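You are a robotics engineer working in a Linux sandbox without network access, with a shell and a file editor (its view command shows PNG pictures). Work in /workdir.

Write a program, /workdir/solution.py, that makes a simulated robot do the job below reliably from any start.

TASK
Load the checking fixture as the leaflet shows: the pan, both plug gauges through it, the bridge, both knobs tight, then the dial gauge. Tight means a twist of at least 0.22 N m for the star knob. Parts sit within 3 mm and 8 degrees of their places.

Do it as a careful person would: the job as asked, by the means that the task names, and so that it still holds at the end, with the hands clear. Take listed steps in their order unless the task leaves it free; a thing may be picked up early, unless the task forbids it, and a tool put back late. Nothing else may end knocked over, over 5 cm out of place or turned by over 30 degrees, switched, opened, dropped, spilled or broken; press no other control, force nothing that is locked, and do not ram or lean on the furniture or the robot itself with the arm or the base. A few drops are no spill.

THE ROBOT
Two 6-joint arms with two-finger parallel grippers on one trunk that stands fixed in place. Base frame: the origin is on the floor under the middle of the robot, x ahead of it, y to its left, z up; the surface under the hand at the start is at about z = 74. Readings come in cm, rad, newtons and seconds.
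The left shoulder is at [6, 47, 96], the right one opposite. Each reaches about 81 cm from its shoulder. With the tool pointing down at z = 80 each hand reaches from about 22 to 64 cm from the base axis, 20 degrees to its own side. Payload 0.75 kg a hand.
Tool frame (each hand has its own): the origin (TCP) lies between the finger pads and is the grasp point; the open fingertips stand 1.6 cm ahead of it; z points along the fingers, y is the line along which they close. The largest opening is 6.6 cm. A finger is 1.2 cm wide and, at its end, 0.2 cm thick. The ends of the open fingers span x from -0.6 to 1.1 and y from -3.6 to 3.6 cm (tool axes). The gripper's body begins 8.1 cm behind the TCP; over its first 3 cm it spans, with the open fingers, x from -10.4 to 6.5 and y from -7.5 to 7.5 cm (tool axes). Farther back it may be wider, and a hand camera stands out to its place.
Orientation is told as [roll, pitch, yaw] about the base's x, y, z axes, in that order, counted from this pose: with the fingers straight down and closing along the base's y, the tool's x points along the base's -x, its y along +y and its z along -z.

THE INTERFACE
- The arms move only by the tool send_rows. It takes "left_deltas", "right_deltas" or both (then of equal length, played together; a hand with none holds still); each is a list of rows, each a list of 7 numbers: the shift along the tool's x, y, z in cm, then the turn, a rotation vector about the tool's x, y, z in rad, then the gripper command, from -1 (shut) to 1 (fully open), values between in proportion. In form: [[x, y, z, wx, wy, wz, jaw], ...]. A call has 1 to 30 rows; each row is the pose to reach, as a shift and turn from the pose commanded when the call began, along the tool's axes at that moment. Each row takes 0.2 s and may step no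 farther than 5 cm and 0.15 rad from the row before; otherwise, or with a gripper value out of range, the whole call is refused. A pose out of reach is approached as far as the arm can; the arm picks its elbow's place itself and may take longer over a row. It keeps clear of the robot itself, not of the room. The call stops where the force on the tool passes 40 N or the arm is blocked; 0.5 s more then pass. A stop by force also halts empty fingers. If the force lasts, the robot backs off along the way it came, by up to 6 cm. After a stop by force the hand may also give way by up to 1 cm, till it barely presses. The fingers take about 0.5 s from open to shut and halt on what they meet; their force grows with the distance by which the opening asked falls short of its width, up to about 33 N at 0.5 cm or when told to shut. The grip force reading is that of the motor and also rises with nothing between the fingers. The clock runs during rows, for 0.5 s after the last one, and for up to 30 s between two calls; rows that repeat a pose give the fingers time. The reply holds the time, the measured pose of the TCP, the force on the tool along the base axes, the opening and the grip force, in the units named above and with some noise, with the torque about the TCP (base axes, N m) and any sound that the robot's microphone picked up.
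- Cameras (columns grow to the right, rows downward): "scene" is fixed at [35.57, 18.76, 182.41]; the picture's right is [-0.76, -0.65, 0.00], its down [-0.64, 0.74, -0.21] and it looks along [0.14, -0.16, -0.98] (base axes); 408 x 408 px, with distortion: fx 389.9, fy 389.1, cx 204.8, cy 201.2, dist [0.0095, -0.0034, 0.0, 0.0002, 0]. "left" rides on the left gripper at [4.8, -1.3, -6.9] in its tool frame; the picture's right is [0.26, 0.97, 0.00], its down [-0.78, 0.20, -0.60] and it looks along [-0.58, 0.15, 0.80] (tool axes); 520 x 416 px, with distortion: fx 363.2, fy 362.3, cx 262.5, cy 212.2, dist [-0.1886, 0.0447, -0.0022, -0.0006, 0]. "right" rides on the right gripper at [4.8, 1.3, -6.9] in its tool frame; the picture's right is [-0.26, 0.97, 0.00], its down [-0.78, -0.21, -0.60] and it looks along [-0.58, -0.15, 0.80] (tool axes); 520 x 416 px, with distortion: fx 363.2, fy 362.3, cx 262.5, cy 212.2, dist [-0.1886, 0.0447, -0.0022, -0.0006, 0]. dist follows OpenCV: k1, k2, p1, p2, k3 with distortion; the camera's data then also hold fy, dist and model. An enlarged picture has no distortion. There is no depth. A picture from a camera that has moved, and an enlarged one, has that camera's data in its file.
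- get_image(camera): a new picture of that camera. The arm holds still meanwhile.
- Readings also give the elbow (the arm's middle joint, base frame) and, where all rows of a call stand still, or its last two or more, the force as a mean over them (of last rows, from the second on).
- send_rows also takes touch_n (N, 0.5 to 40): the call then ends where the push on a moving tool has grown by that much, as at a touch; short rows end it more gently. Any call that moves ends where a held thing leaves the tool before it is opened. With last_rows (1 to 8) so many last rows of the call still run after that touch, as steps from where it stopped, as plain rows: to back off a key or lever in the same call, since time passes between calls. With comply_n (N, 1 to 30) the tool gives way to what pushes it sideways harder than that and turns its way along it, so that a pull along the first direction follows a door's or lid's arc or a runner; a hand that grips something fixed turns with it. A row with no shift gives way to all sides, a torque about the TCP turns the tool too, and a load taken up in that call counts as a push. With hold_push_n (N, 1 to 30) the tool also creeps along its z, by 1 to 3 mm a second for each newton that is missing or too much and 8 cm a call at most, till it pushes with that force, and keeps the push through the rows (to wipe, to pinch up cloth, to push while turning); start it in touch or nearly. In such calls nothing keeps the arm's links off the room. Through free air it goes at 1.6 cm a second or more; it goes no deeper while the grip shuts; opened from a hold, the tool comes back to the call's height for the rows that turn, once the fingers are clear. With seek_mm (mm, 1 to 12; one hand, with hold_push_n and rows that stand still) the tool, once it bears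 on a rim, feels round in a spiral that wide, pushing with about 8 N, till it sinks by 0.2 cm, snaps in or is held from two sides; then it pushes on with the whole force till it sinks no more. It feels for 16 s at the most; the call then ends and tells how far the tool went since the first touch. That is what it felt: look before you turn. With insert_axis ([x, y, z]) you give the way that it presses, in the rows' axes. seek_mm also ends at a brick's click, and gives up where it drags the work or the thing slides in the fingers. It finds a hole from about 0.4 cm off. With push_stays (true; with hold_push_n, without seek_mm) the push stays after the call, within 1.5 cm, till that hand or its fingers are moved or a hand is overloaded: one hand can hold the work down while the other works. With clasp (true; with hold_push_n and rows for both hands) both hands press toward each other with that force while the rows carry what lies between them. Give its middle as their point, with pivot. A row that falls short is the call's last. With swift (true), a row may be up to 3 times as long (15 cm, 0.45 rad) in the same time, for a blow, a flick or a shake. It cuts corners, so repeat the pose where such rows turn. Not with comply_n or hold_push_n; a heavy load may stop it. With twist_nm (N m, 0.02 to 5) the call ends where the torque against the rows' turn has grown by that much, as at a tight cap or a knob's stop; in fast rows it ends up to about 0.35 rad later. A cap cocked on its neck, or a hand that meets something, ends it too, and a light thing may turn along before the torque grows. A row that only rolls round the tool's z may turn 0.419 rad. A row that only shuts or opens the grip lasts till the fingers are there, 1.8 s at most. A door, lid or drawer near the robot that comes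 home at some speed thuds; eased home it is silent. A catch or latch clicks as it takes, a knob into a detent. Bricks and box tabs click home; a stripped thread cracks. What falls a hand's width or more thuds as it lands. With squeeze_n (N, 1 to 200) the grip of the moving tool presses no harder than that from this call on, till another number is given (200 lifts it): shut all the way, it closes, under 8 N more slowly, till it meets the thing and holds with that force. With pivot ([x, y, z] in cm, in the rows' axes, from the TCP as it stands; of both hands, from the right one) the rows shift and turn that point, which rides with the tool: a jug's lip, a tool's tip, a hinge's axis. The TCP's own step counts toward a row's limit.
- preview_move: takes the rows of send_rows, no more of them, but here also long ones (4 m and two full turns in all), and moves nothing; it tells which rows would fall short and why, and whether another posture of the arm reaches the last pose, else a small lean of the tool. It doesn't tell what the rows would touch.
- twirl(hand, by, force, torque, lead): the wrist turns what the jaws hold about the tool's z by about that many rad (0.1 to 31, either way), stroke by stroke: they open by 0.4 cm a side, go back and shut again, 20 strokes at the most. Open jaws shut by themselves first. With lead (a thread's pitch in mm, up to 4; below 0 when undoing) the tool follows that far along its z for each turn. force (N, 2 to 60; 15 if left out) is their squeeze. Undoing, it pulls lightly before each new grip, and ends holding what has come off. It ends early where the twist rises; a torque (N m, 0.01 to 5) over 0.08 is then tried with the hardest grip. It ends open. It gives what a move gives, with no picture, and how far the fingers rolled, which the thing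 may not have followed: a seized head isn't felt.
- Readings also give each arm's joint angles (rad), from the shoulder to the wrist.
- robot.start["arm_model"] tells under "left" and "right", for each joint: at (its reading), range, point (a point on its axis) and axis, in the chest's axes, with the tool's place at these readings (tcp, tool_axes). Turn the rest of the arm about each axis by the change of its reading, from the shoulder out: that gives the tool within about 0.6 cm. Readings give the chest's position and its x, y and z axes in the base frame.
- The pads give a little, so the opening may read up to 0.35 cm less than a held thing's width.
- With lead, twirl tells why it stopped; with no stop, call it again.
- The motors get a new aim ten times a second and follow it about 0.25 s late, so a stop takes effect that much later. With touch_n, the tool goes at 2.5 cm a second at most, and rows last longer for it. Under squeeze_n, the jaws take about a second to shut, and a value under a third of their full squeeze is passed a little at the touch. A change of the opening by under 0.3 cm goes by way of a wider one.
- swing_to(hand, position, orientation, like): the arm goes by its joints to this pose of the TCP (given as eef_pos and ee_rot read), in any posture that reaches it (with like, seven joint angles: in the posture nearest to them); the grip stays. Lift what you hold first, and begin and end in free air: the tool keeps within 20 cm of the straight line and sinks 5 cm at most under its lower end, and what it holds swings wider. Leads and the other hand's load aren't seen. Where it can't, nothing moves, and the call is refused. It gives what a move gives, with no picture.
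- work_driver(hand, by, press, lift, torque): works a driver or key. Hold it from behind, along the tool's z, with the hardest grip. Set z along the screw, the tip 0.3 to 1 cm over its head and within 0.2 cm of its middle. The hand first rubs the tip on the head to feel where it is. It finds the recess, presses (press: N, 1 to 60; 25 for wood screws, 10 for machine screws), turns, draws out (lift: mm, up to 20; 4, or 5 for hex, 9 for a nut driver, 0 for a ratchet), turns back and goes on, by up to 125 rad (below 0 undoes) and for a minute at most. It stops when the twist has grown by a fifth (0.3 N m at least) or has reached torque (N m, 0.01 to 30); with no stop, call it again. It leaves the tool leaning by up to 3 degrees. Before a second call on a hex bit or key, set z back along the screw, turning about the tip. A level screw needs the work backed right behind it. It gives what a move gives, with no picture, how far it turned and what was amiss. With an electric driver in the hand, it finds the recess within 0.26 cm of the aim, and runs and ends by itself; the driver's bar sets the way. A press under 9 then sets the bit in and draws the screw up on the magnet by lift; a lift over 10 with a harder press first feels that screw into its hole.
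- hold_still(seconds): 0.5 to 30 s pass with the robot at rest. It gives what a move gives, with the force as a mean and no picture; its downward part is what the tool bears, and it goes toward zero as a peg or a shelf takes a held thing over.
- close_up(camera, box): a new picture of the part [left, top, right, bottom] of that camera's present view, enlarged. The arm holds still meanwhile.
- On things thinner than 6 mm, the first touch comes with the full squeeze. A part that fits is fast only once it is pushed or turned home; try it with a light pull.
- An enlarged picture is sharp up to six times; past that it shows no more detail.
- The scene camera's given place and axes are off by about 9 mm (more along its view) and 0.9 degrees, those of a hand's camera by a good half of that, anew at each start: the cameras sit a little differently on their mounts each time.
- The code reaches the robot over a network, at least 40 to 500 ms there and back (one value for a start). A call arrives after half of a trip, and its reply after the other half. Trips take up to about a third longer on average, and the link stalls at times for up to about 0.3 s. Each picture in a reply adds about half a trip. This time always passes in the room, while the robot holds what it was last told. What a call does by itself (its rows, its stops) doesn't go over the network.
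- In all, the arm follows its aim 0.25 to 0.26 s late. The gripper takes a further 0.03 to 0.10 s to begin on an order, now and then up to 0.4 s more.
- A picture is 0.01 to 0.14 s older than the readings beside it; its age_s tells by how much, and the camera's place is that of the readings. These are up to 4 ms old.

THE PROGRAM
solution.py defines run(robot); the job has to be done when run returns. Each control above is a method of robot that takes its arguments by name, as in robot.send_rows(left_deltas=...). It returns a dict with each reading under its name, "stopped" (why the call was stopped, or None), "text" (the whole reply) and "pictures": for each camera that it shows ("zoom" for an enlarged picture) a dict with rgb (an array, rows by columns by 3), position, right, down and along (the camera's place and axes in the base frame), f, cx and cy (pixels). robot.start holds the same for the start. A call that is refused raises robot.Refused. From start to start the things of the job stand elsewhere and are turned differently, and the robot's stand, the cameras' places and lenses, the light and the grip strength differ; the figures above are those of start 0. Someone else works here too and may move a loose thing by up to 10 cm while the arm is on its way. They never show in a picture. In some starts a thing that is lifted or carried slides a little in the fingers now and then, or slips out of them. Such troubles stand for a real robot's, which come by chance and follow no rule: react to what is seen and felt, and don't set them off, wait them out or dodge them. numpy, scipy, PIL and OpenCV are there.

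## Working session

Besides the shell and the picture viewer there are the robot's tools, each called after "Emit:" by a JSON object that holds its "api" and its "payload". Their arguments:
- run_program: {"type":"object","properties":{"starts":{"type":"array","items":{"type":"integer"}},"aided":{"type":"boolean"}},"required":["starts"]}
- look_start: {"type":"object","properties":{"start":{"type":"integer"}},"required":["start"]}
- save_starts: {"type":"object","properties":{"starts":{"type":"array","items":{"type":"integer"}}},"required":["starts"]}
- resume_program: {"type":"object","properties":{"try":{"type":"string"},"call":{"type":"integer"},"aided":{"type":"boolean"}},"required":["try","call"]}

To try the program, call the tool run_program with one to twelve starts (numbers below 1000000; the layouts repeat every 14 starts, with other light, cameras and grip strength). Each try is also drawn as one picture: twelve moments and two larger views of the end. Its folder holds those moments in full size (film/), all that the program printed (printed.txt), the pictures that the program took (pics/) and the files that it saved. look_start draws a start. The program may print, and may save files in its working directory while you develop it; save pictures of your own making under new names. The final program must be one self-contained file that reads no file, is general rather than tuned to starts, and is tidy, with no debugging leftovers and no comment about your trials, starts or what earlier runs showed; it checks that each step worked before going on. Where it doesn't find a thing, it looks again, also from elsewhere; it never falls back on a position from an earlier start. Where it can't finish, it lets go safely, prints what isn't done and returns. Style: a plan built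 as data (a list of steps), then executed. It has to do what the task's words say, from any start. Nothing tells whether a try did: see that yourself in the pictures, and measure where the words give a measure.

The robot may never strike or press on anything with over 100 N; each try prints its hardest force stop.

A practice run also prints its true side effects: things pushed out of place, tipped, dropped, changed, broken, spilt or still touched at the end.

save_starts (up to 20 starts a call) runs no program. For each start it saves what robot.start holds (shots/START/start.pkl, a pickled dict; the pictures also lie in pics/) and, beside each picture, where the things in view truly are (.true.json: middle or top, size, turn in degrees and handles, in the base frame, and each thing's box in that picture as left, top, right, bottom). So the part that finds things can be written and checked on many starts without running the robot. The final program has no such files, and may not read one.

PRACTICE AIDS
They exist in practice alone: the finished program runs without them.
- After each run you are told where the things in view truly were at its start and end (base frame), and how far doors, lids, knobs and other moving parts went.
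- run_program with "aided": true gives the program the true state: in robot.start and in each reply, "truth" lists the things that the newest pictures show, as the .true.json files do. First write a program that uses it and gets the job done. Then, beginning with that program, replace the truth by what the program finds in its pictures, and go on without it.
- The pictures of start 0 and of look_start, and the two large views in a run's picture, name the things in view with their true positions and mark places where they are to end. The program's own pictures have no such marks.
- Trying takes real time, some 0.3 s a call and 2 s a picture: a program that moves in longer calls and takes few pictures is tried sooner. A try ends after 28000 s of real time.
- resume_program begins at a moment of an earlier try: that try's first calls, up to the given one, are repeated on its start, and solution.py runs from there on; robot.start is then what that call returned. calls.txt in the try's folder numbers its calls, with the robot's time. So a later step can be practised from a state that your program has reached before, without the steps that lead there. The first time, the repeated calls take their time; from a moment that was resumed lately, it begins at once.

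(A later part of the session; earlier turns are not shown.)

```bash
cd /workdir && cat src/j_job.py; cat dev/hook.py exp/main.py exp/lift.py
```

```text
# ---------------------------------------------------------------- the job
class Seat:
    """Where in the fixture a kind of part goes."""

    def __init__(self, kind, at):
        self.kind, self.at = kind, np.array(at)


THREAD = 0.7                        # a knob slips onto its stud until this much of the way is left to screw
LEAD = 0.125 / (2 * np.pi)          # and then sinks this much for each rad
TWIST = 0.28                        # N m that a knob has to hold against, with a margin over what is asked
KNOB_FOOT = BUSH_TOP + 2.8 + BRIDGE_TOP
SEATS = {"pan": Seat(PAN, (0, 0, BUSH_TOP)),
         "round plug": Seat(ROUND_PLUG, (*ROUND_AT, BUSH_TOP + PAN_FLOOR - 1.2)),
         "square plug": Seat(SQUARE_PLUG, (*SQUARE_AT, BUSH_TOP + PAN_FLOOR - 1.2)),
         "bridge": Seat(BRIDGE, (0, 0, BUSH_TOP + 2.8)),
         "left knob": Seat(KNOB, (0, STUD_Y, KNOB_FOOT + THREAD)),
         "right knob": Seat(KNOB, (0, -STUD_Y, KNOB_FOOT + THREAD)),
         "dial": Seat(DIAL, (0, 0, KNOB_FOOT - 3.78))}
TIPS = np.array([0.0, 0.0, 1.0])    # where a knob's grip sits between the fingers while they turn it


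class Job(Handler):
    def __init__(self, robot):
        super().__init__(robot)
        self.seated = {}

    def seat(self, name):
        return self.fixture.pose @ pose(p=SEATS[name].at)

    def loose(self, kinds=LOOSE):
        return [t for t in self.besides(*self.seated.values()) if t.kind in kinds]

    def cost(self, part, name, aside=False):
        route = Route(self, part, self.seat(name), aside)
        route.first()
        return route.total

    def first_seat(self, part):
        return next(name for name, seat in SEATS.items() if seat.kind is part.kind and name not in self.seated)

    def sits(self, part, name):
        """Whether a part, as last seen, is in a seat."""
        seat = self.seat(name)
        return (np.linalg.norm(part.middle - apply(seat, part.shape.centre)) < 0.3
                and min(gap(part.pose, seat @ turn)[1] for turn in HANDLING[part.kind].alike) < 0.13)

    def move(self, part, name, aside=False):
        """Takes a part one grip farther on its way. Tells whether that put it into its seat."""
        seat, arm = self.seat(name), next((arm for arm in self.arms if arm.held is part), None)
        if arm is None:
            route = Route(self, part, seat, aside)
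            choice = route.first()
            arm = self.arms[choice[1]] if choice else self.nearest_arm(part.middle)
            self.inspect(arm, part, arm.joints(route.tool(choice)) if choice else None)
            if self.sits(part, name):
                return True
            route = Route(self, part, seat, aside)
            choice = route.first()
            if choice is None:
                self.make_room(part)
                raise Trouble(f"the {part.kind.name} was hemmed in")
            arm = self.arms[choice[1]]
            self.pick(route, choice)
        return self.put(arm, seat, aside) and self.sits(part, name)

    def make_room(self, part):
        """Takes the nearest loose thing away from a part that can't be gripped, or else slides the part clear."""
        near = {t: room_between([part], [t], 4.0) for t in self.loose() if t is not part}
        for other in sorted(near, key=near.get):
            if near[other] < 4.0 and np.isfinite(self.cost(other, self.first_seat(other), aside=True)):
                self.move(other, self.first_seat(other), aside=True)
                return
        walls = [b for b in self.obstacles(part) if b.shape is not BENCH]
        if not (HANDLING[part.kind].drags and self.drag(part, walls) or self.shove(part, walls)):
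            raise Trouble(f"there is no way to take the {part.kind.name}")

    def free_hands(self, keep=None):
        """Sets down what the hands hold, except for one kind of part."""
        for arm in self.arms:
            if arm.held and arm.held.kind is not keep:
                self.move(arm.held, self.first_seat(arm.held), aside=True)

    def fetch_early(self):
        """Brings into the open each part that the loaded fixture would put out of easy reach."""
        self.free_hands()
        if self.missing():
            self.survey()
        lying, later = {part: part.local for part in self.loose()}, {}
        for name, seat in SEATS.items():
            costs = {part: self.cost(part, name) for part in self.loose([seat.kind]) if part not in later}
            part = min(costs, key=costs.get)
            later[part], part.local = (name, costs[part]), self.seat(name)
        for part, local in lying.items():
            part.local = local
        for part, (name, cost) in later.items():
            if cost > 2.5 and self.cost(part, name, aside=True) <= cost - 1.0:
                self.move(part, name, aside=True)

    def install(self, name):
        """Takes a part to its seat, in as many grips as that takes, and sees that it sits there."""
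        kind = SEATS[name].kind
        self.free_hands(keep=kind)
        for _ in range(6):
            if not self.loose([kind]):
                self.survey([kind])
            parts = [arm.held for arm in self.arms if arm.held] or self.loose([kind])
            part = parts[0] if len(parts) == 1 else min(parts, key=lambda p: self.cost(p, name))
            if self.move(part, name):
                self.seated[name] = part
                return
        raise Trouble(f"the {kind.name} gets no nearer to its seat")

    # the knobs
    def stroke(self, centre):
        """The longest turn that a hand can give a knob: the arm, its tool's poses on the way, and the turn's axis in the tool."""
        options, around = [], spins(72, -4 * np.pi)
        for arm in self.arms:
            inward = np.cross(unit((centre - arm.shoulder) * [1, 1, 0]), EZ)
            for tip, lean in [(t, 0) for t in range(9)] + [(6, l * i) for l in range(12, 49, 4) for i in SIDES]:
                grip = grip_at(0 * EZ, EY, lean)[:3, :3]
                tools = pose(rot(inward * np.radians(tip)), centre) @ around @ pose(grip, -grip @ TIPS)
                strain, q = arm.strain(tools), arm.joints(tools)
                runs, count = ndimage.label(np.isfinite(strain[1:] + strain[:-1]) & (np.abs(np.diff(q, axis=0)).max(1) < 0.5))
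                if count:
                    run = np.nonzero(runs == np.bincount(runs)[1:].argmax() + 1)[0][1:]
                    merit = np.log(len(run) + 0.01) - tip / 30 - abs(lean) / 45 - 0.8 * strain[run].max(initial=0)
                    options.append((merit, arm, tools[run], grip.T @ -EZ))
        obstacles = [b for b in self.obstacles() if b not in self.seated.values() and b is not self.fixture]
        for _, arm, tools, axis in sorted(options, key=lambda o: -o[0]):
            if len(tools) > 3 and all(self.room(arm, q, obstacles, 1.0) >= 1.0 for q in arm.joints(tools[::2])):
                return arm, tools, axis
        raise Trouble("no hand has room to turn the knob")

    def turn_knob(self, arm, tools, axis, left, tight):
        """Turns a knob stroke by stroke till what is left of its way is gone, or, if it is to be tight, till it
        holds against the twist stroke after stroke. Returns how much of the way is left, and whether it got done."""
        span, rolls, held = (len(tools) - 1) * np.pi / 18, axis[2] > 0.999, 0
        for _ in range(80):
            arm.settle(shifted(tools[0], EZ * max(left, 0)), TIPS, 0.2)
            arm.set_jaws(0.0)
            if not 2.7 < arm.width < 3.6 or left < -0.4:
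                break
            near = held or tight and left < span * LEAD
            pace = 0.08 if near else 0.35 if rolls else 0.11
            before, turn = arm.q[5], min(span, 28 * pace, np.inf if tight else max(left / LEAD, pace))
            aims = arm.spin(axis, TIPS, turn, pace)
            roll = aims[-1, 5] - arm.aim[5]
            if not arm.play(aims, twist_nm=TWIST):
                turn *= np.clip((arm.q[5] - before) / roll, 0, 1)
            left, held = left - LEAD * turn, held + 1 if "torque" in arm.stop else 0
            arm.rest()
            arm.set_jaws(5.6)
            if not arm.aim_known:
                arm.renew_aim()
            if held > (1 if turn < 0.35 else 3) or not tight and left < 0.01:
                return left, True
            if rolls:
                arm.play([arm.aim + np.eye(6)[5] * (arm.joints(tools[0])[5] - arm.q[5])] * 2)
            else:
                path = arm.joints(pose(p=EZ * (max(left, 0) + 0.3)) @ tools)
                arm.glide(path[np.abs(path[:, 5] - arm.q[5]).argmin()::-1], 0.9)
        arm.set_jaws(5.6)
        return left, False

    def way_left(self, arm, name):
        """How far above the bridge a knob is seen to stand on its stud; None if it isn't made out there."""
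        knob, bridge = self.seated[name], self.seated["bridge"]
        bridge.local = self.seat("bridge")
        views, scene, found = self.anchor(self.close_looks(arm, knob), bridge), self.besides(knob), []
        for drop, turn in product(np.linspace(0, THREAD, 3), spins(3, np.pi / 3)):
            twin = Thing(KNOB, shifted(self.seat(name), -EZ * drop) @ turn)
            found.append((refine(twin, views, scene, levels=(2.2, 7), doubt=0.3) if views else 0.0, twin))
        score, twin = best_of(found)
        off = twin.middle - apply(self.seat(name), twin.shape.centre)
        return off[2] + THREAD if score > SEEN and np.hypot(*off[:2]) < 0.4 else None

    def screw(self, name, tight):
        """Runs a knob down its stud as far as the bridge, and perhaps on till it is tight."""
        if name not in self.seated:
            self.install(name)
        knob, down = self.seated[name], shifted(self.seat(name), -EZ * THREAD)
        left = knob.pose[2, 3] - down[2, 3]
        left = THREAD if left > THREAD - 0.2 else max(left, 0.0)
        arm, tools, axis = self.stroke(down[:3, 3] + EZ * (1.45 + left))
        self.park(self.other(arm))
        arm.opening = 5.6
        self.travel(arm, arm.solve(shifted(tools[0], EZ * 4.0), TIPS, arm.joints(tools[0])))
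        arm.glide(arm.column(tools[0], TIPS, [3.0, 2.0, 1.0, 0.3]), 0.15)
        left, done = self.turn_knob(arm, pose(p=-EZ * left) @ tools, axis, left, tight)
        knob.local = shifted(down, EZ * max(left, 0))
        self.rise(arm, 4.0)
        seen = self.way_left(arm, name)
        if seen is None and not done:
            del self.seated[name]
            self.forget(knob, "is off its stud")
        left = left if seen is None else seen
        if left > (0.2 if tight else 0.06):
            knob.local = shifted(down, EZ * left)
            raise Trouble(f"the {name} isn't down on the bridge yet")
        if not done:
            raise Trouble(f"the {name} still turns")

    # the end
    def withdraw(self):
        for arm in self.arms:
            self.park(arm)

    def look_over(self):
        """Takes the hands away, and sees that every part that shows from overhead is still in its seat."""
        self.withdraw()
        view = self.look(None, self.fixture.middle, 30.0)
        for name, part in self.seated.items():
            edges = Edges(view, part, self.things, 3.0)
            if len(edges.uv) > 12:
                edges.search(4)
                if edges.match(3.0)[2].mean() < SEEN - 0.1:
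                    raise Trouble(f"the {name} isn't seen in its seat")

    def recover(self):
        """After a trouble: a part that has left the fingers has to be found anew."""
        for arm in self.arms:
            if arm.held:
                arm.rest()
                if arm.width < EMPTY:
                    self.things.remove(arm.held)
                    arm.held = None

    def attempt(self, action, *args, tries=14):
        """Does a step, taking it up again after each trouble. Tells whether it got done."""
        for _ in range(tries):
            try:
                self.recover()
                action(self, *args)
                return True
            except (Trouble, self.robot.Refused) as trouble:
                print("Trying again:", trouble)
        return False


PLAN = [
    ("find the fixture", Job.find_fixture),
    ("calibrate the left arm", Job.calibrate, "left"),
    ("calibrate the right arm", Job.calibrate, "right"),
    ("get all parts within reach", Job.fetch_early),
    ("seat the pan", Job.install, "pan"),
    ("put the round plug gauge through the pan", Job.install, "round plug"),
    ("put the square plug gauge through the pan", Job.install, "square plug"),
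    ("lay the bridge over the studs", Job.install, "bridge"),
    ("put the left knob on its stud", Job.install, "left knob"),
    ("run the left knob down", Job.screw, "left knob", False),
    ("put the right knob on its stud", Job.install, "right knob"),
    ("tighten the right knob", Job.screw, "right knob", True),
    ("tighten the left knob", Job.screw, "left knob", True),
    ("stand the dial gauge in the bridge", Job.install, "dial"),
    ("check the loaded fixture", Job.look_over),
]


def run(robot):
    job = Job(robot)
    for number, (_, action, *args) in enumerate(PLAN):
        if not job.attempt(action, *args):
            job.attempt(Job.free_hands, tries=3)
            job.attempt(Job.withdraw, tries=2)
            print("Not done:", "; ".join(step[0] for step in PLAN[number:]))
            return
    print("The fixture is loaded.")


# ================= dev hooks (not part of the final program)
import pickle, time, os, io, glob, traceback, sys
np.set_printoptions(precision=2, suppress=True, linewidth=200)
cv2.setNumThreads(1)
G = globals()
class Spy:
    def __init__(s, robot):
        s._r, s.start, s.Refused, s.n, s.t = robot, robot.start, robot.Refused, 0, robot.start.get('time_s', 0)
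        s.calls = open('calls_dev.txt', 'w', buffering=1); s.last = robot.start
    def __getattr__(s, name):
        f = getattr(s._r, name)
        def g(**kw):
            s.n += 1
            r = f(**kw)
            if 'time_s' in r and 'left_eef_pos' in r:
                s.t = r['time_s']; s.last = r
                h = kw.get('hand') or ('left' if 'left_deltas' in kw else 'right')
                s.calls.write(f"{s.n} {s.t} {name} {h} n{len(kw.get(h+'_deltas',[]))} p{r[h+'_eef_pos']} F{r[h+'_wrist_force']} T{r[h+'_wrist_torque']} w{r[h+'_gripper_width']} g{r[h+'_grip_force']} q{r[h+'_joint angles']}\n")
                extra = [l for l in r['text'].split('\n') if not l.startswith(('time_s', 'left_', 'right_', 'chest', 'left joints allow', 'right joints allow', 'stops so far', 'stopped in'))]
                if extra or r['stopped'] and 'torque grew' not in r['stopped']: log('  !', name, r['stopped'], extra)
            return r
        return g
SPY = None; LOGF = None; PIC = [0]
def log(*a):
    print(f'[{SPY.n} {SPY.t:.0f}s]', *a, file=LOGF)
def overlay(view, bodies, scene):
    im = (255 * (view.rgb / 255.) ** .75).astype(np.uint8)
    for b in bodies:
        e = Edges(view, b, scene)
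        if not len(e.uv): continue
        e.search(4); w = e.match(2.0)[2]
        for p, k in zip(e.uv, w):
            cv2.circle(im, tuple(np.round(p * 16).astype(int).tolist()), 14, (0, 255, 255) if k > .3 else (255, 0, 0), -1, cv2.LINE_AA, 4)
    out = np.zeros((416, im.shape[1], 3), np.uint8); out[:im.shape[0]] = im[:416]
    return out
def shot(tag, views, bodies, scene):
    os.makedirs('dbg', exist_ok=True)
    cv2.imwrite(f'dbg/{SPY.n:04d}_{tag}.jpg', np.hstack([overlay(v, bodies, scene) for v in views])[:, :, ::-1], [1, 90])
class P(pickle.Pickler):
    def persistent_id(s, o):
        if isinstance(o, Spy): return 'SPY'
        return NAMES.get(id(o))
class U(pickle.Unpickler):
    def persistent_load(s, n): return eval(n, G)
NAMES = {}
for _k, _v in list(G.items()):
    if isinstance(_v, (Shape, Kind)) or (isinstance(_v, type) and _v.__module__ == Body.__module__ and _k[0] != '_'):
        NAMES[id(_v)] = _k
        if isinstance(_v, Kind): NAMES[id(_v.shape)] = _k + '.shape'
for _k in SIDES: NAMES[id(FINGERS[_k])] = f'FINGERS[{_k}]'
View.__getstate__ = lambda s: (cv2.imencode('.jpg', s.rgb, [1, 97, cv2.IMWRITE_JPEG_SAMPLING_FACTOR, cv2.IMWRITE_JPEG_SAMPLING_FACTOR_444])[1], s.f, s.centre, s.camera, s.tint, s.arms)
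View.__setstate__ = lambda s, st: View.__init__(s, st[0] if st[0].ndim == 3 else cv2.imdecode(st[0], 1), *st[1:])
def dump(name, obj):
    os.makedirs('dbg', exist_ok=True)
    with open(f'dbg/{name}.pkl', 'wb') as f: P(f).dump(obj)
def key_of(r): return '_'.join(f'{x:.0f}' for x in (r['time_s'], *r['left_eef_pos'], *r['right_eef_pos']))
def checkpoint(cell, tag):
    cell.arms[0].rest()
    dump(f'ck_{SPY.n:04d}', (cell, SPY.n, {k: SPY.last[k] for k in ('time_s', 'left_eef_pos', 'right_eef_pos')}))
    log('CHECKPOINT', tag)
def restore():
    cell, SPY.n, _ = U(open(open('/workdir/dev/resume.txt').read().strip(), 'rb')).load()
    log('resumed', _, {k: SPY.start[k] for k in _})
    return cell
def desc(b):
    t = b.pose
    return f'{b.kind.name[:6]} {b.middle} tilt {np.degrees(np.arccos(np.clip(t[2,2],-1,1))):.1f}'
def tw(t):
    x = twist(t); return f'{x[:3]*10}mm {np.degrees(x[3:])}deg'
def after(cls, name):
    def deco(h):
        f = getattr(cls, name)
        def g(self, *a, **k):
            it = h(self, *a, **k); next(it)
            try: r = f(self, *a, **k)
            except Trouble:
                LAST['draw'] = False
                if name in ('inspect', 'check_unmoved'): shot('FAIL' + name, LOOKS[-2:], [a[1]], self.things); log('fail', name, desc(a[1]), LAST.get('score'))
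                raise
            try: it.send(r)
            except StopIteration: pass
            return r
        setattr(cls, name, g)
    return deco
@after(Cell, 'find')
def _(c, kind, ov, arm=None):
    r = yield
    log('find', kind.name, desc(c.things[-1]) if r else 'NONE')
@after(Cell, 'sight')
def _(c, arm, rough):
    r = yield
    if not r: log('sight failed', arm.name)
@after(Cell, 'calibrate')
def _(c, hand):
    yield
    arm = c.arms[HANDS.index(hand)]
    res = np.array([twist(inv(seen) @ (arm.mount if q is None else arm.tool_at(q + arm.offsets) @ arm.mount)) for q, seen, w in arm.sightings])
    chi = [float(np.square(w @ r).sum().round()) * (-1 if q is None else 1) for r, (q, _, w) in zip(res, arm.sightings)]
    e = arm.errors; log('calibrated', arm.name, 'base', e[:3], np.degrees(e[3:6]), 'off', np.degrees(e[6:12]), 'mount', e[12:15], np.degrees(e[15:]), 'chi', chi)
@after(Handler, 'inspect')
def _(c, arm, part, toward=None):
    b = part.middle
    yield
    views = LOOKS[-2:]
    log('inspect', arm.name, desc(part), 'moved', part.middle - b, f'low {part.lowest - TABLE:.2f} score {agreement(views, part, c.things):.2f}')
    shot('inspect', views, [part], c.things)
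@after(Route, 'first')
def _(r):
    yield
    def d(x):
        T = r.tool(x); g = r.grips[x[3]]
        return f'{HANDS[x[1]][0]}@{x[0] if x[0] < r.source else "s" + str(x[0] - r.source)}({T[0,3]:.0f},{T[1,3]:.0f}) lean{np.degrees(np.arccos(np.clip(-T[2,2],-1,1))):.0f} a{np.degrees(np.arccos(np.clip(-g[2,2],-1,1))):.0f} o{r.openings[x]-r.widths[x[3]]:.1f} c{r.costs[x]:.1f}'
    log('route', r.part.kind.name[:6], f'{r.total:.1f}', ' > '.join(map(d, r.easiest()[1])))
@after(Handler, 'pick')
def _(c, route, choice):
    yield
    log('picked', route.part.kind.name, 'width', c.arms[choice[1]].width, 'of', route.widths[choice[3]])
LOOKS = []; LAST = {}
@after(Handler, 'check_unmoved')
def _(*a):
    yield
@after(Cell, 'look')
def _(c, *a, **k):
    v = yield
    LOOKS.append(v); del LOOKS[:-3]
    if LAST.get('keep'):
        f = io.BytesIO(); P(f).dump((c, LOOKS, LAST['keep'][-1])); LAST['state'] = f.getvalue()
def keeper(name):
    f = getattr(Handler, name)
    def g(c, *a):
        LAST.setdefault('keep', []).append(a); LAST['state'] = None
        try: return f(c, *a)
        finally:
            LAST['keep'].pop()
            if LAST['state'] and LOGF is not sys.stdout: os.makedirs('dbg', exist_ok=True); open(f'dbg/{SPY.n:04d}_{name}.pkl', 'wb').write(LAST['state'])
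            LAST['state'] = None
    setattr(Handler, name, g)
for _n in ('gauge_grip', 'locate', 'inspect', 'check_unmoved'): keeper(_n)
_agreement = agreement
def agreement(views, body, scene):
    s = _agreement(views, body, scene); LAST['score'] = s
    if LAST.get('draw'): LAST['im'] = [overlay(v, [body], scene) for v in views]
    return s
def save(tag, ims):
    os.makedirs('dbg', exist_ok=True); cv2.imwrite(f'dbg/{SPY.n:04d}_{tag}.jpg', np.hstack(ims)[:, :, ::-1], [1, 90])
@after(Handler, 'gauge_grip')
def _(c, arm, watcher):
    part = arm.held; b = inv(arm.grip.pose) @ part.pose; LAST['draw'] = True
    ok = yield
    LAST['draw'] = False
    log('gauge', 'W' if watcher else 'S', desc(part), f"score {LAST['score']:.2f}", 'change', tw(inv(arm.grip.pose) @ part.pose @ inv(b)) if ok else 'REJECTED')
    save('gauge', LAST['im'])
@after(Handler, 'locate')
def _(c, part, target, cams):
    b = part.middle
    yield
    log('located', desc(part), 'in fixture', apply(inv(c.fixture.pose), part.pose[:3, 3]), 'moved', part.middle - b, f"score {LAST['score']:.2f}")
    shot('locate', LOOKS[-len(cams):], [part], c.things)
@after(Arm, 'settle')
def _(arm, goal, point, within=0):
    n = SPY.n
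    yield
    log('settle', SPY.n - n, (apply(arm.tool.pose, point) - apply(goal, point)) * 10)
SCREW = []
@after(Job, 'screw')
def _(c, name, tight):
    SCREW[:] = [c, name]
    yield
    SCREW.clear()
@after(Job, 'way_left')
def _(c, arm, name):
    r = yield
    k = c.seated[name]
    log('way_left', name, r, 'reckoned', k.pose[2, 3] - c.seat(name)[2, 3] + THREAD); shot('wayleft', LOOKS[-2:], [k], c.things); dump(f'{SPY.n:04d}_wayleft', (c, LOOKS, (arm, name)))
@after(Job, 'turn_knob')
def _(c, arm, tools, axis, left, tight):
    TURNS[:] = ['']
    r = yield
    log('turned', r, TURNS.pop())
TURNS = []
@after(Job, 'look_over')
def _(c):
    yield
    shot('over', LOOKS[-1:], list(c.seated.values()), c.things); dump('over', (c, LOOKS))
@after(Arm, 'play')
def _(arm, aims, **k):
    q0, w0 = arm.q, arm.width
    r = yield
    if TURNS and 'twist_nm' in k:
        TURNS[0] += f" {np.degrees(abs(arm.q[5] - q0[5])):.0f}:{arm.twist * 100:.0f}{'T' if 'torque' in arm.stop else 'X' if arm.stop else ''}" + (f'(w{arm.width})' if arm.width < 3 else '')
@after(Job, 'stroke')
def _(c, centre):
    arm, tools, axis = yield
    log('stroke', arm.name, (len(tools) - 1) * 10, axis, 'lean', np.degrees(np.arccos(-tools[[0, len(tools) // 2, -1], 2, 2])))
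@after(Job, 'sits')
def _(c, part, name, lower=0.0):
    r = yield
    d = part.middle - apply(c.seat(name), part.shape.centre) + EZ * lower
    if np.linalg.norm(d) < 3: log('sits', name, r, d * 10)
_print = print
def print(*a, **k):
    if 'file' in k or LOGF is None or LOGF is sys.stdout: return _print(*a, **k)
    log('PRINT', *a)
@after(Arm, 'trim')
def _(arm, goal, point, within, lever=1.0):
    n = SPY.n
    yield
    q = arm.q.copy(); q[1] = arm.solve(goal, point, lever=lever)[1]; t = arm.tool_at(q)
    log('trim', SPY.n - n, 'calls; miss', (apply(t, point) - apply(goal, point)) * 10, np.degrees(rotvec(t[:3, :3] @ goal[:3, :3].T)), f'above {(apply(arm.tool.pose, point) - apply(goal, point))[2]:.2f}')
@after(Handler, 'press_down')
def _(c, arm, goal, point, entry, lever):
    n = SPY.n; PRESS[:] = [goal, point]
    r = yield
    PRESS.clear(); log('press', SPY.n - n, f'calls; above {r:.2f} off', (apply(arm.tool.pose, point) - apply(goal, point)) * 10, np.degrees(rotvec(arm.tool.pose[:3, :3] @ goal[:3, :3].T)), 'F', SPY.last[arm.name + '_wrist_force'])
@after(Arm, 'follow')
def _(arm, path):
    q0 = arm.q
    yield
    SPY.calls.write(f'     moved {np.degrees(path[-1] - q0)} miss {np.degrees(arm.q - path[-1])} lag {np.degrees(arm.reading - arm.aim)}\n')
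PRESS = []
@after(Arm, 'urge')
def _(arm, q, moving):
    q0 = arm.q
    yield
    SPY.calls.write(f'     urged {np.degrees(q - q0)} went {np.degrees(arm.q - q0)} lag {np.degrees(arm.reading - arm.aim)}\n')
    if PRESS:
        goal, point = PRESS
        SPY.calls.write(f"     P {SPY.n} {(apply(arm.tool.pose, point) - apply(goal, point)) * 10} {np.degrees(rotvec(arm.tool.pose[:3, :3] @ goal[:3, :3].T))} Fz {SPY.last[arm.name + '_wrist_force'][2]}\n")
def truth(name):
    return [(t['centre'], t['yaw'], t['tilt']) + tuple((k, v) for k, v in t.items() if k not in ('name', 'centre', 'yaw', 'tilt', 'size', 'box', 'foot_top_z')) for t in SPY.last.get('truth', []) if name in t['name']]
def start_dev(robot):
    global SPY, LOGF
    SPY = Spy(robot); LOGF = open('log.txt', 'w', buffering=1)
    return SPY
def run(robot):
    spy=start_dev(robot)
    try:
        if robot.start['time_s']>1: job=restore()
        else: job=Job(spy); job.step=0
        while job.step<len(PLAN):
            title,action,*args=PLAN[job.step]; log('STEP',title)
            if not job.attempt(getattr(Job,action.__name__),*args):
                job.attempt(Job.free_hands, tries=3); job.attempt(Job.withdraw, tries=2)
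                log('NOT DONE',title); _print('NOT DONE',title); return
            job.step+=1
            if job.step>2: checkpoint(job,title)
        log('ALL DONE'); _print('ALL DONE')
    except Exception:
        log(traceback.format_exc()); _print('CRASH')
def run(robot):
    spy=start_dev(robot); arm=Arm(spy,'right')
    def show(tag):
        r=spy.last; F=np.array(r['right_wrist_force']); T=np.array(r['right_wrist_torque']); tool,pts,ax=arm.chain.links(arm.q)
        tau=(np.cross(tool[:3,3]-pts,F)/100*ax).sum(1)+ax@T
        _print(tag,'q',np.degrees(arm.q),'lag',np.degrees(arm.reading-arm.aim),'F',F,'tau',tau,arm.stop[:50])
    show('start')
    for i in range(12):
        arm.opening=0
        a=arm.aim-np.radians([0,0.7,0,0,0,0])
        ok=arm.play([a,a]); show(i)
        if not ok: break
    _print(spy.last['text'])
```

```bash
cd /workdir && grep -n "STEP\|PRINT\|turned\|way_left\|stroke" runs/019_start211/log.txt | head -60; awk -F'[][ ]' '$2>=440 && $2<=560' runs/019_start211/log.txt | cut -c1-260 | grep -v "settle" | head -70
```

```text
1:[0 0s] STEP find the fixture
11:[25 12s] STEP calibrate the left arm
13:[47 86s] STEP calibrate the right arm
16:[72 150s] STEP get all parts within reach
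26:[73 160s] STEP seat the pan
32:[88 190s] PRINT Trying again: the left arm was stopped on its way
50:[147 281s] STEP put the round plug gauge through the pan
66:[197 356s] STEP put the square plug gauge through the pan
82:[255 442s] STEP lay the bridge over the studs
98:[321 543s] STEP put the left knob on its stud
129:[414 695s] STEP run the left knob down
130:[414 695s] stroke left 300 [0. 0. 1.] lean [5. 5. 5.]
138:[465 794s] turned (0.0, True)  299:3 299:7 299:7 300:5 299:4 299:5 215:4
139:[472 804s] way_left left knob 0.02387082031564769 reckoned -2.886579864025407e-15
141:[473 808s] STEP put the right knob on its stud
159:[530 903s] STEP tighten the right knob
160:[530 903s] stroke right 300 [0. 0. 1.] lean [0. 0. 0.]
163:[548 943s] turned (0.5958333333333333, False)  300:-3
164:[555 953s] way_left right knob None reckoned 0.5958333333333286
165:[555 953s] PRINT Trying again: the star knob is off its stud
185:[652 1092s] PRINT Trying again: the star knob isn't where it was
208:[764 1246s] PRINT Trying again: can't find the star knob
227:[857 1367s] PRINT Trying again: the star knob isn't where it was
250:[970 1513s] PRINT Trying again: can't find the star knob
273:[1085 1661s] PRINT Trying again: can't find the star knob
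296:[1202 1806s] PRINT Trying again: can't find the star knob
319:[1315 1947s] PRINT Trying again: can't find the star knob
342:[1428 2087s] PRINT Trying again: can't find the star knob
365:[1543 2227s] PRINT Trying again: can't find the star knob
388:[1657 2358s] PRINT Trying again: can't find the star knob
411:[1771 2485s] PRINT Trying again: can't find the star knob
434:[1888 2620s] PRINT Trying again: can't find the star knob
457:[2005 2751s] PRINT Trying again: can't find the star knob
[465 794s] turned (0.0, True)  299:3 299:7 299:7 300:5 299:4 299:5 215:4
[472 804s] way_left left knob 0.02387082031564769 reckoned -2.886579864025407e-15
[473 808s] CHECKPOINT run the left knob down
[473 808s] STEP put the right knob on its stud
[473 808s] route star k 0.1 r@s0(43,-29) lean12 a10 o1.8 c0.0 > r@0(52,-12) lean10 a10 o1.8 c0.1
[479 818s] inspect right star k [ 42.49 -29.42  74.88] tilt 0.9 moved [ 0.02  0.06 -0.16] low -0.12 score 0.51
[479 818s] route star k 0.1 r@s0(43,-29) lean9 a10 o1.8 c0.0 > r@0(52,-12) lean10 a10 o1.8 c0.1
[491 837s] gauge S star k [ 42.81 -29.43  79.54] tilt 2.9 score 0.61 change [-0.46 -0.03  0.01]mm [-0.98 -0.13 -1.15]deg
[491 837s] picked star knob width 3.25 of 3.3
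[491 837s] route star k 0.0 r@0(51,-12) lean10 a10 o1.8 c0.0
[500 861s] gauge W star k [ 51.53 -11.9   86.64] tilt 3.9 score 0.46 change [ 0.83 -0.07 -1.25]mm [2.32 1.24 0.33]deg
[500 861s] route star k 0.0 r@0(52,-12) lean9 a9 o1.8 c0.0
[508 880s] gauge W star k [ 51.66 -12.18  86.45] tilt 1.8 score 0.58 change [-0.93  0.21  0.82]mm [-0.38  0.65  0.07]deg
[508 880s] route star k 0.1 r@0(52,-12) lean8 a8 o1.8 c0.1
[514 886s] gauge W star k [ 51.72 -11.89  84.84] tilt 1.0 score 0.50 change [ 0.14  0.1  -0.3 ]mm [ 0.16  0.05 -0.19]deg
[514 886s] trim 0 calls; miss [-1.04  0.    0.06] [-0.08  0.21 -0.5 ] above 1.27
[523 897s] press 9 calls; above -0.05 off [ 0.44 -0.34 -0.5 ] [-0.06  0.08  0.19] F [-5.3, -5.0, 7.2]
[529 901s] located star k [ 51.65 -12.04  82.83] tilt 0.6 in fixture [  0.03 -10.6    7.84] moved [ 0.02  0.02 -0.17] score 0.57
[529 901s] sits right knob True [ 0.43 -0.07 -0.44]
[530 903s] CHECKPOINT put the right knob on its stud
[530 903s] STEP tighten the right knob
[530 903s] stroke right 300 [0. 0. 1.] lean [0. 0. 0.]
[548 943s] turned (0.5958333333333333, False)  300:-3
[555 953s] way_left right knob None reckoned 0.5958333333333286
[555 953s] PRINT Trying again: the star knob is off its stud
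```

```bash
cd /workdir && cat src/b_solids.py src/d_vision.py
```

```text
# ---------------------------------------------------------------- solid models
MATERIALS = ["table", "steel", "rim", "white", "black", "finger", "hole", "any",
             "blue", "green", "yellow", "orange", "wood", "brass"]
MAT = {name: i for i, name in enumerate(MATERIALS)}


def lathe(material, profile, at=(0, 0)):
    """Cones along z through the (radius, z) points of a profile."""
    return [(material, np.array([*at, z0, z1, r0, r1], float))
            for (r0, z0), (r1, z1) in zip(profile, profile[1:]) if z1 > z0]


def slab(material, profile, at=(0, 0)):
    """Rectangular pieces along z through the (half x, half y, z) points of a profile."""
    return [(material, np.array([[at[0] + i * x, at[1] + j * y, z] for x, y, z in pair
                                 for i in (-1, 1) for j in (-1, 1)], float))
            for pair in zip(profile, profile[1:])]


def disc(material, radius, z, at=(0, 0), layer=1):
    return lathe(material, [(radius, z), (radius, z + 0.003 * layer)], at)


def patch(material, half, z, at=(0, 0), layer=1):
    return slab(material, [(half, half, z), (half, half, z + 0.003 * layer)], at)


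class Shape:
    """A union of convex pieces (cones and polyhedra) with points along their edges."""

    def __init__(self, pieces, step=0.25):
        self.step = step
        cones = [(m, p) for m, p in pieces if p.ndim == 1]
        hulls = [(m, p) for m, p in pieces if p.ndim == 2]
        self.cones = np.array([p for _, p in cones]).reshape(-1, 6)
        self.material = np.array([MAT[m] for m, _ in cones + hulls])
        planes, edges = [], {}
        for x, y, z0, z1, r0, r1 in self.cones:
            for r, z in ((r0, z0), (r1, z1))[int(z1 - z0 < 0.02):]:
                a = np.linspace(0, 2 * np.pi, max(10, int(2 * np.pi * r / step)), endpoint=False)
                out = np.column_stack([np.cos(a), np.sin(a), 0 * a])
                edges[x, y, z, r] = ([x, y, z] + r * out, np.cross(EZ, out))
        for _, corners in hulls:
            faces = np.unique(ConvexHull(corners).equations.round(5), axis=0)
            planes.append(faces)
            on = np.abs(corners @ faces[:, :3].T + faces[:, 3]) < 1e-3
            if np.ptp(corners[:, 2]) < 0.02:
                on[corners[:, 2] < corners[:, 2].max()] = False
            for i, j in zip(*np.nonzero(np.triu(on.astype(int) @ on.T >= 2, 1))):
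                a, b = corners[i], corners[j]
                length = np.linalg.norm(b - a)
                n = int(round(min(length / step, 8 + length / step / 3)))
                if n:
                    s = (np.arange(n)[:, None] + 0.5) / n
                    edges[tuple((a + b).round(3))] = (a + s * (b - a), np.tile((b - a) / length, (n, 1)))
        most = max([len(p) for p in planes], default=1)
        self.planes = np.array([np.vstack([p, p[[0] * (most - len(p))]]) for p in planes]).reshape(-1, most, 4)
        self.points = np.vstack([p for p, _ in edges.values()])
        self.tangents = np.vstack([t for _, t in edges.values()])
        self.centre, self.half = (self.points.min(0) + self.points.max(0)) / 2, np.ptp(self.points, axis=0) / 2
        self.radius = np.linalg.norm(self.points - self.centre, axis=1).max() + step
        counts = np.round((self.cones[:, 3] - self.cones[:, 2]) / step).astype(int)
        self.flanks = np.repeat(self.cones, counts, axis=0)
        self.along = np.concatenate([(np.arange(n) + 0.5) / n for n in counts] + [[]])

    def outline(self, eye):
        """Edge points and their tangents, with the cones' flanks as seen from the eye."""
        x, y, z0, z1, r0, r1 = self.flanks.T
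        slope = (r1 - r0) / (z1 - z0)
        c = (r0 + slope * (eye[2] - z0)) / (np.hypot(eye[0] - x, eye[1] - y) + 1e-9)
        ok = np.abs(c) < 1
        r, z = r0 + (r1 - r0) * self.along, z0 + (z1 - z0) * self.along
        points, tangents = [self.points], [self.tangents]
        for side in (-1, 1):
            a = np.arctan2(eye[1] - y, eye[0] - x) + side * np.arccos(np.clip(c, -1, 1))
            points.append(np.column_stack([x + r * np.cos(a), y + r * np.sin(a), z])[ok])
            tangents.append(np.column_stack([slope * np.cos(a), slope * np.sin(a), 1 + 0 * a])[ok])
        return np.vstack(points), np.vstack(tangents)

    def cast(self, eye, rays):
        """Distance to the first hit of each ray (inf for none) and the material there."""
        hits = []
        with np.errstate(all="ignore"):
            if len(self.cones):
                x, y, z0, z1, r0, r1 = self.cones.T
                dx, dy, dz = (rays[:, i, None] + 1e-12 for i in range(3))
                ta, tb = (z0 - eye[2]) / dz, (z1 - eye[2]) / dz
                ta, tb = np.minimum(ta, tb), np.maximum(ta, tb)
                slope = (r1 - r0) / (z1 - z0)
                ox, oy, r, dr = eye[0] - x, eye[1] - y, r0 + slope * (eye[2] - z0), slope * dz
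                a, b, c = dx * dx + dy * dy - dr * dr, ox * dx + oy * dy - r * dr, ox * ox + oy * oy - r * r
                t = (-b - np.sqrt(b * b - a * c)) / a
                t = np.where((t >= ta) & (t <= tb), t, np.inf)
                hits.append(np.where((a * ta + 2 * b) * ta + c <= 0, ta, t))
            if len(self.planes):
                rate = self.planes[..., :3] @ rays.T + 1e-12
                t = -(self.planes[..., :3] @ eye + self.planes[..., 3])[..., None] / rate
                enter, leave = np.where(rate < 0, t, -np.inf).max(1), np.where(rate > 0, t, np.inf).min(1)
                hits.append(np.where(enter <= leave, enter, np.inf).T)
        hits = np.hstack(hits)
        hits[hits <= 0] = np.inf
        return hits.min(1), self.material[hits.argmin(1)]

    def distance(self, pts):
        """About how far points lie outside the shape (negative inside)."""
        out = np.full(len(pts), np.inf)
        if len(self.cones):
            x, y, z0, z1, r0, r1 = self.cones.T
            z = pts[:, 2:]
            side = np.hypot(pts[:, :1] - x, pts[:, 1:2] - y) - r0 - (r1 - r0) * np.clip((z - z0) / (z1 - z0), 0, 1)
            end = np.maximum(z0 - z, z - z1)
            out = np.where((side > 0) & (end > 0), np.hypot(side, end), np.maximum(side, end)).min(1)
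        if len(self.planes):
            out = np.minimum(out, (self.planes[..., :3] @ pts.T + self.planes[..., 3:]).max(1).min(0))
        return out


class Body:
    """A frame, perhaps with a shape, placed in the room or on another body."""

    def __init__(self, shape=None, local=None, parent=None):
        self.shape, self.parent = shape, parent
        self.local = np.eye(4) if local is None else local

    @property
    def pose(self):
        return self.local if self.parent is None else self.parent.pose @ self.local

    @property
    def middle(self):
        return apply(self.pose, self.shape.centre)

    @property
    def lowest(self):
        t = self.pose
        return (self.shape.points @ t[2, :3]).min() + t[2, 3]

    def lineage(self):
        return [self] + ([] if self.parent is None else self.parent.lineage())

    def attach(self, parent):
        t = self.pose
        self.parent, self.local = parent, t if parent is None else inv(parent.pose) @ t


def cast(bodies, eye, rays):
    """Distance, material and index of the body that each ray meets first (-1: none)."""
    depth = np.full(len(rays), np.inf)
    material, which = np.zeros(len(rays), int), np.full(len(rays), -1)
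    for k, body in enumerate(bodies):
        t = body.pose
        local_eye, local_rays = (eye - t[:3, 3]) @ t[:3, :3], rays @ t[:3, :3]
        to = body.shape.centre - local_eye
        near = np.nonzero(to @ to - (local_rays @ to) ** 2 < body.shape.radius ** 2)[0]
        if len(near):
            d, m = body.shape.cast(local_eye, local_rays[near])
            first = d < depth[near]
            depth[near[first]], material[near[first]], which[near[first]] = d[first], m[first], k
    return depth, material, which


def room_between(movers, obstacles, most=3.0):
    """The least distance between two sets of bodies, or most if it is more."""
    placed = [(b.shape, b.pose, b.middle) for b in obstacles]
    for mover in movers:
        t, middle = mover.pose, mover.middle
        for shape, other, other_middle in placed:
            if np.linalg.norm(middle - other_middle) - mover.shape.radius - shape.radius > most:
                continue
            relative = inv(other) @ t
            for solid, pts in ((shape, apply(relative, mover.shape.points)), (mover.shape, apply(inv(relative), shape.points))):
                pts = pts[(np.abs(pts - solid.centre) - solid.half).max(1) < max(most, 0)]
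                if len(pts):
                    most = min(most, solid.distance(pts).min())
    return most


# ---------------------------------------------------------------- fitting models to pictures
# Paint as (log red/green, log blue/green): its hue, the spread of that, and its least strength.
PAINT = {"blue": ((-0.39, 0.31), 0.45, 0.26), "green": ((-0.66, -0.4), 0.45, 0.22),
         "yellow": ((0.17, -1.0), 0.3, 0.45), "orange": ((0.62, -0.95), 0.3, 0.62),
         "wood": ((0.24, -0.36), 0.4, 0.18), "brass": ((0.28, -1.0), 0.5, 0.2)}
DARKNESS = np.array([{"hole": 2, "black": 1, "finger": 1, "white": -1, "rim": -1}.get(m, 0) for m in MATERIALS])


def step_up(x, at, width):
    return 0.5 + 0.5 * np.tanh((x - at) / width)


class View:
    """An undistorted picture, the body of the camera that took it, and the arms' bodies as they then stood."""

    def __init__(self, rgb, f, centre, camera, tint=(0.0, 0.0), arms=()):
        self.rgb, self.f, self.centre = rgb, f, np.array(centre, float)
        self.camera, self.tint, self.arms = camera, tint, list(arms)
        self.size = np.array(rgb.shape[1::-1])
        self.smooth = cv2.GaussianBlur(rgb.astype(np.float32), (0, 0), 0.8)
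        log = np.log(self.smooth + 10)
        self.light = np.log(self.smooth.mean(2) + 10)
        self.chroma = np.dstack([log[..., 0] - log[..., 1], log[..., 2] - log[..., 1]]) - np.float32(tint)
        strength = np.hypot(self.chroma[..., 0], self.chroma[..., 1])
        hue = np.arctan2(self.chroma[..., 1], self.chroma[..., 0])
        self.like = np.ones((len(MATERIALS),) + hue.shape, np.float32)
        for name, ((u, v), spread, least) in PAINT.items():
            off = np.abs(wrap(hue - float(np.arctan2(v, u))))
            self.like[MAT[name]] = step_up(strength, least, least / 3) * step_up(-off, -spread, spread / 3)
        self.smaller = {}

    def shrunk(self, by):
        if by == 1:
            return self
        if by not in self.smaller:
            w, h = self.size // by
            rgb = cv2.resize(self.rgb[:h * by, :w * by], (w, h), interpolation=cv2.INTER_AREA)
            self.smaller[by] = View(rgb, self.f / by, (self.centre + 0.5) / by - 0.5, self.camera, self.tint, self.arms)
        return self.smaller[by]

    def scale(self, point):
        """Pixels to the cm at a point."""
        return self.f / np.linalg.norm(point - self.eye)

    def at_grain(self, grain, point):
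        return self.shrunk(max(1, round(self.scale(point) / grain)))

    def pixels(self):
        return np.stack(np.meshgrid(np.arange(self.size[0]), np.arange(self.size[1])), -1)

    @property
    def eye(self):
        return self.camera.pose[:3, 3]

    def project(self, pts):
        p = apply(inv(self.camera.pose), pts)
        return self.centre + self.f * p[..., :2] / np.maximum(p[..., 2:], 1e-3)

    def rays(self, uv):
        d = (np.asarray(uv, float) - self.centre) / self.f
        return unit(np.concatenate([d, np.ones_like(d[..., :1])], -1)) @ self.camera.pose[:3, :3].T

    def on_level(self, uv, z):
        d = self.rays(uv)
        return self.eye + d * ((z - self.eye[2]) / d[..., 2:])

    def inside(self, uv, margin=0):
        return ((uv >= margin) & (uv <= self.size - 1 - margin)).all(-1)

    def border(self, a, b, mat_a, mat_b):
        """How well (0 to 1) pixels a and b look like two sides of a border between these materials."""
        def index(uv):
            uv = np.rint(uv).astype(np.int32)
            return np.clip(uv[..., 1], 0, self.size[1] - 1) * self.size[0] + np.clip(uv[..., 0], 0, self.size[0] - 1)
        a, b = index(a), index(b)
        light, chroma, like = self.light.ravel(), self.chroma.view(np.complex64).ravel(), self.like.ravel()
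        mat_a, mat_b = mat_a[:, None], mat_b[:, None]
        lighter = light[a] - light[b]
        contrast = lighter ** 2 + np.abs(chroma[a] - chroma[b]) ** 2
        score = contrast / (contrast + 0.03)
        order = np.sign(DARKNESS[mat_b] - DARKNESS[mat_a]).astype(np.float32)
        score *= np.clip(1 + 6 * order * lighter, 0.1, 1)
        for own, other, mat, beside in ((a, b, mat_a, mat_b), (b, a, mat_b, mat_a)):
            score *= 0.15 + 0.85 * like[mat * light.size + own]
            exclusive = (mat >= MAT["blue"]) & (beside != MAT["hole"]) & (beside != MAT["any"])
            exclusive &= (mat != MAT["wood"]) | (beside != MAT["steel"])
            score *= 1 - np.float32(0.6) * exclusive * like[mat * light.size + other]
        return score


class Edges:
    """The borders between materials that a body should show in a view."""

    def __init__(self, view, body, scene, side=2.0):
        t, eye = body.pose, view.eye
        local, tangents = body.shape.outline(apply(inv(t), eye))
        pts = apply(t, local)
        uv = view.project(pts)
        keep = view.inside(uv, 3)
        local, pts, uv = local[keep], pts[keep], uv[keep]
        along = unit(view.project(pts + 0.01 * tangents[keep] @ t[:3, :3].T) - uv)
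        normal = along[:, ::-1] * [1, -1]
        bodies = [body] + [b for b in scene + view.arms if b is not body]
        rays = view.rays(np.vstack([uv, uv - side * normal, uv + side * normal,
                                    uv - 0.1 * normal, uv + 0.1 * normal]))
        depth, material, _ = (x.reshape(5, -1) for x in cast(bodies, eye, rays))
        keep = (depth[0] > np.linalg.norm(pts - eye, axis=1) - 0.04) & (material[1] != material[2])
        keep &= ((material[3:] == material[1:3]) | (material[3:] == MAT["rim"])).all(0)
        keep &= (DARKNESS[material[1]] != 1) | (DARKNESS[material[2]] != 1)
        keep = np.nonzero(keep)[0]
        cells = np.floor(uv[keep] / max(1.0, 0.8 * body.shape.step * view.scale(body.middle))) @ [1, 4096]
        keep = keep[np.sort(np.unique(cells, return_index=True)[1])]
        self.view, self.body, self.side = view, body, side
        self.local, self.uv, self.normal = local[keep], uv[keep], normal[keep]
        self.mat_a, self.mat_b = material[1, keep], material[2, keep]

    def scores(self, shifts, pick=slice(None)):
        """Border scores of the points, moved by shifts (pixels)."""
        uv, d = self.uv[pick, None] + shifts, self.side * self.normal[pick, None]
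        return self.view.border(uv - d, uv + d, self.mat_a[pick], self.mat_b[pick])

    def search(self, reach):
        """Finds the likeliest three borders along each point's normal."""
        s = np.arange(-reach - 2, reach + 3)
        shifts = s[None, :, None] * self.normal[:, None]
        along = (self.normal[:, ::-1] * [1, -1])[:, None]
        colour = sum(cv2.remap(self.view.smooth, (self.uv[:, None] + shifts + k * along).astype(np.float32), None,
                               cv2.INTER_LINEAR, borderMode=cv2.BORDER_REPLICATE) for k in (-1.5, 0, 1.5))
        slope = np.linalg.norm(colour[:, 2:] - colour[:, :-2], axis=2)
        before, here, after = slope[:, :-2], slope[:, 1:-1], slope[:, 2:]
        score = self.scores(shifts[:, 2:-2]) * ((here >= before) & (here > after))
        place = s[2:-2] + np.clip(0.5 * (after - before) / (2 * here - before - after + 1e-6), -0.5, 0.5)
        best = np.argsort(-score, axis=1)[:, :3]
        self.score, self.place = np.take_along_axis(score, best, 1), np.take_along_axis(place, best, 1)

    def match(self, spread):
        """Offset (pixels) to the best border near each point as things now stand, and its weight."""
        pts = apply(self.body.pose, self.local)
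        off = self.place - ((self.view.project(pts) - self.uv) * self.normal).sum(1)[:, None]
        self.noise = np.hypot(0.5, 0.012 * self.view.f / np.linalg.norm(pts - self.view.eye, axis=1))
        weight = self.score / (1 + (off / np.maximum(spread, 2.5 * self.noise)[:, None]) ** 2) ** 2
        best = weight.argmax(1)[:, None]
        return pts, np.take_along_axis(off, best, 1)[:, 0], np.take_along_axis(weight, best, 1)[:, 0]


def agreement(views, body, scene):
    """Share of a body's expected borders that the views show, in the direction where they show least."""
    shown, expected = np.zeros((2, 2)), 4 * np.eye(2)
    for view in views:
        edges = Edges(view, body, scene)
        if len(edges.uv):
            edges.search(4)
            shown += edges.normal.T @ (edges.normal * edges.match(2.0)[2][:, None])
            expected += edges.normal.T @ edges.normal
    return float(np.linalg.eigvals(np.linalg.solve(expected, shown)).real.min())


def slide(view, bodies, scene, reach, most=250):
    """The shift in the picture (up to reach pixels) that suits the bodies' borders best, and its score."""
    shifts = np.mgrid[-reach:reach + 1, -reach:reach + 1].reshape(2, -1).T
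    sets = [Edges(view, body, scene, 1.3) for body in bodies]
    count = sum(len(e.uv) for e in sets)
    if count < 6:
        return np.zeros(2), 0.0
    score = np.vstack([e.scores(shifts[None], slice(None, None, 1 + count // most)) for e in sets]).mean(0)
    return shifts[score.argmax()].astype(float), float(score.max())


def fit(pairs, scene, free, reaches=(10, 5, 3)):
    """Moves the free bodies until the (view, body) pairs agree with the pictures.

    free maps a body to how far it may be off: three shifts and three turns along its own axes.
    Returns what the pictures alone tell about those numbers (an information matrix)."""
    slot = {body: 6 * i for i, body in enumerate(free)}
    origin = {body: body.local.copy() for body in free}
    stiffness = 1 / np.concatenate([np.asarray(s, float) for s in free.values()]) ** 2
    told = np.zeros((len(stiffness),) * 2)
    for reach in reaches:
        sets = [e for e in (Edges(view, body, scene) for view, body in pairs) if len(e.uv)]
        for edges in sets:
            edges.search(reach)
        for spread in reach * np.array([1.0, 0.7, 0.5, 0.35, 0.3]):
            told, pull = np.zeros_like(told), np.zeros(len(told))
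            for edges in sets:
                pts, off, weight = edges.match(spread)
                cam = edges.view.camera.pose
                p = apply(inv(cam), pts)
                g = np.column_stack([edges.normal, -(edges.normal * p[:, :2]).sum(1) / p[:, 2]])
                g = (g * edges.view.f / p[:, 2:]) @ cam[:3, :3].T
                jac = np.zeros((len(pts), len(told)))
                for sign, line in ((1, edges.body.lineage()), (-1, edges.view.camera.lineage())):
                    for body in line:
                        if body in slot:
                            t = body.pose
                            rows = np.hstack([g @ t[:3, :3], np.cross(pts - t[:3, 3], g) @ t[:3, :3]])
                            jac[:, slot[body]:slot[body] + 6] += sign * rows
                weight = weight ** 1.5 / (2 * edges.noise) ** 2
                told += jac.T @ (jac * weight[:, None])
                pull += jac.T @ (off * weight)
            moved = np.concatenate([twist(inv(origin[body]) @ body.local) for body in free])
            step = np.linalg.solve(told + np.diag(stiffness), pull - stiffness * moved)
            for body, i in slot.items():
                body.local = body.local @ pose(rot(step[i + 3:i + 6]), step[i:i + 3])
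    return told
```

```bash
cd /workdir && cat dev/cl.sh; awk -F'[][ ]' '$2>=529 && $2<=660' runs/019_start211/log.txt | cut -c1-220; awk '/^529 /,/^550 /' runs/019_start211/calls_dev.txt | cut -c1-240; ls runs/019_start211/dbg | awk '$0>="0520" && $0<"0700"'
```

```text
#!/bin/bash
# cl.sh RUN from to
awk -v a=$2 -v b=$3 '/^[0-9]/{n=$1} n>=a && n<=b' /workdir/runs/$1/calls_dev.txt | grep -v "^     P" | sed 's/send_rows //; s/, 0.0, /, /; s/, / /g; s/  */ /g' | cut -c1-${W:-170}
[529 901s] located star k [ 51.65 -12.04  82.83] tilt 0.6 in fixture [  0.03 -10.6    7.84] moved [ 0.02  0.02 -0.17] score 0.57
[529 901s] sits right knob True [ 0.43 -0.07 -0.44]
[530 903s] CHECKPOINT put the right knob on its stud
[530 903s] STEP tighten the right knob
[530 903s] stroke right 300 [0. 0. 1.] lean [0. 0. 0.]
[537 925s] settle 3 [-0.95 -0.48 -2.07]
[546 940s] settle 4 [0.84 1.16 1.48]
[548 943s] turned (0.5958333333333333, False)  300:-3
[555 953s] way_left right knob None reckoned 0.5958333333333286
[555 953s] PRINT Trying again: the star knob is off its stud
[564 953s] find star knob NONE
[575 979s] find star knob NONE
[581 979s] find star knob NONE
[586 979s] find star knob NONE
[590 979s] find star knob NONE
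[594 979s] find star knob NONE
[595 979s] find star knob NONE
[598 979s] find star knob NONE
[599 979s] find star knob NONE
[603 979s] find star knob NONE
[604 979s] find star knob NONE
[605 979s] find star knob NONE
[616 1030s] find star knob NONE
[627 1047s] find star knob NONE
[636 1059s] find star knob NONE
[641 1070s] find star knob NONE
[646 1077s] find star knob star k [ 58.19 -22.11  76.69] tilt 6.9
[646 1077s] route star k 0.1 r@s0(58,-22) lean17 a10 o1.8 c0.0 > r@0(52,-12) lean10 a10 o1.8 c0.0
[652 1092s] fail inspect star k [ 57.32 -21.75  75.91] tilt 1.2 0.06681216657806693
[652 1092s] PRINT Trying again: the star knob isn't where it was
0529_locate.jpg
0529_locate.pkl
0555_wayleft.jpg
0555_wayleft.pkl
0652_FAILinspect.jpg
0652_inspect.pkl
```

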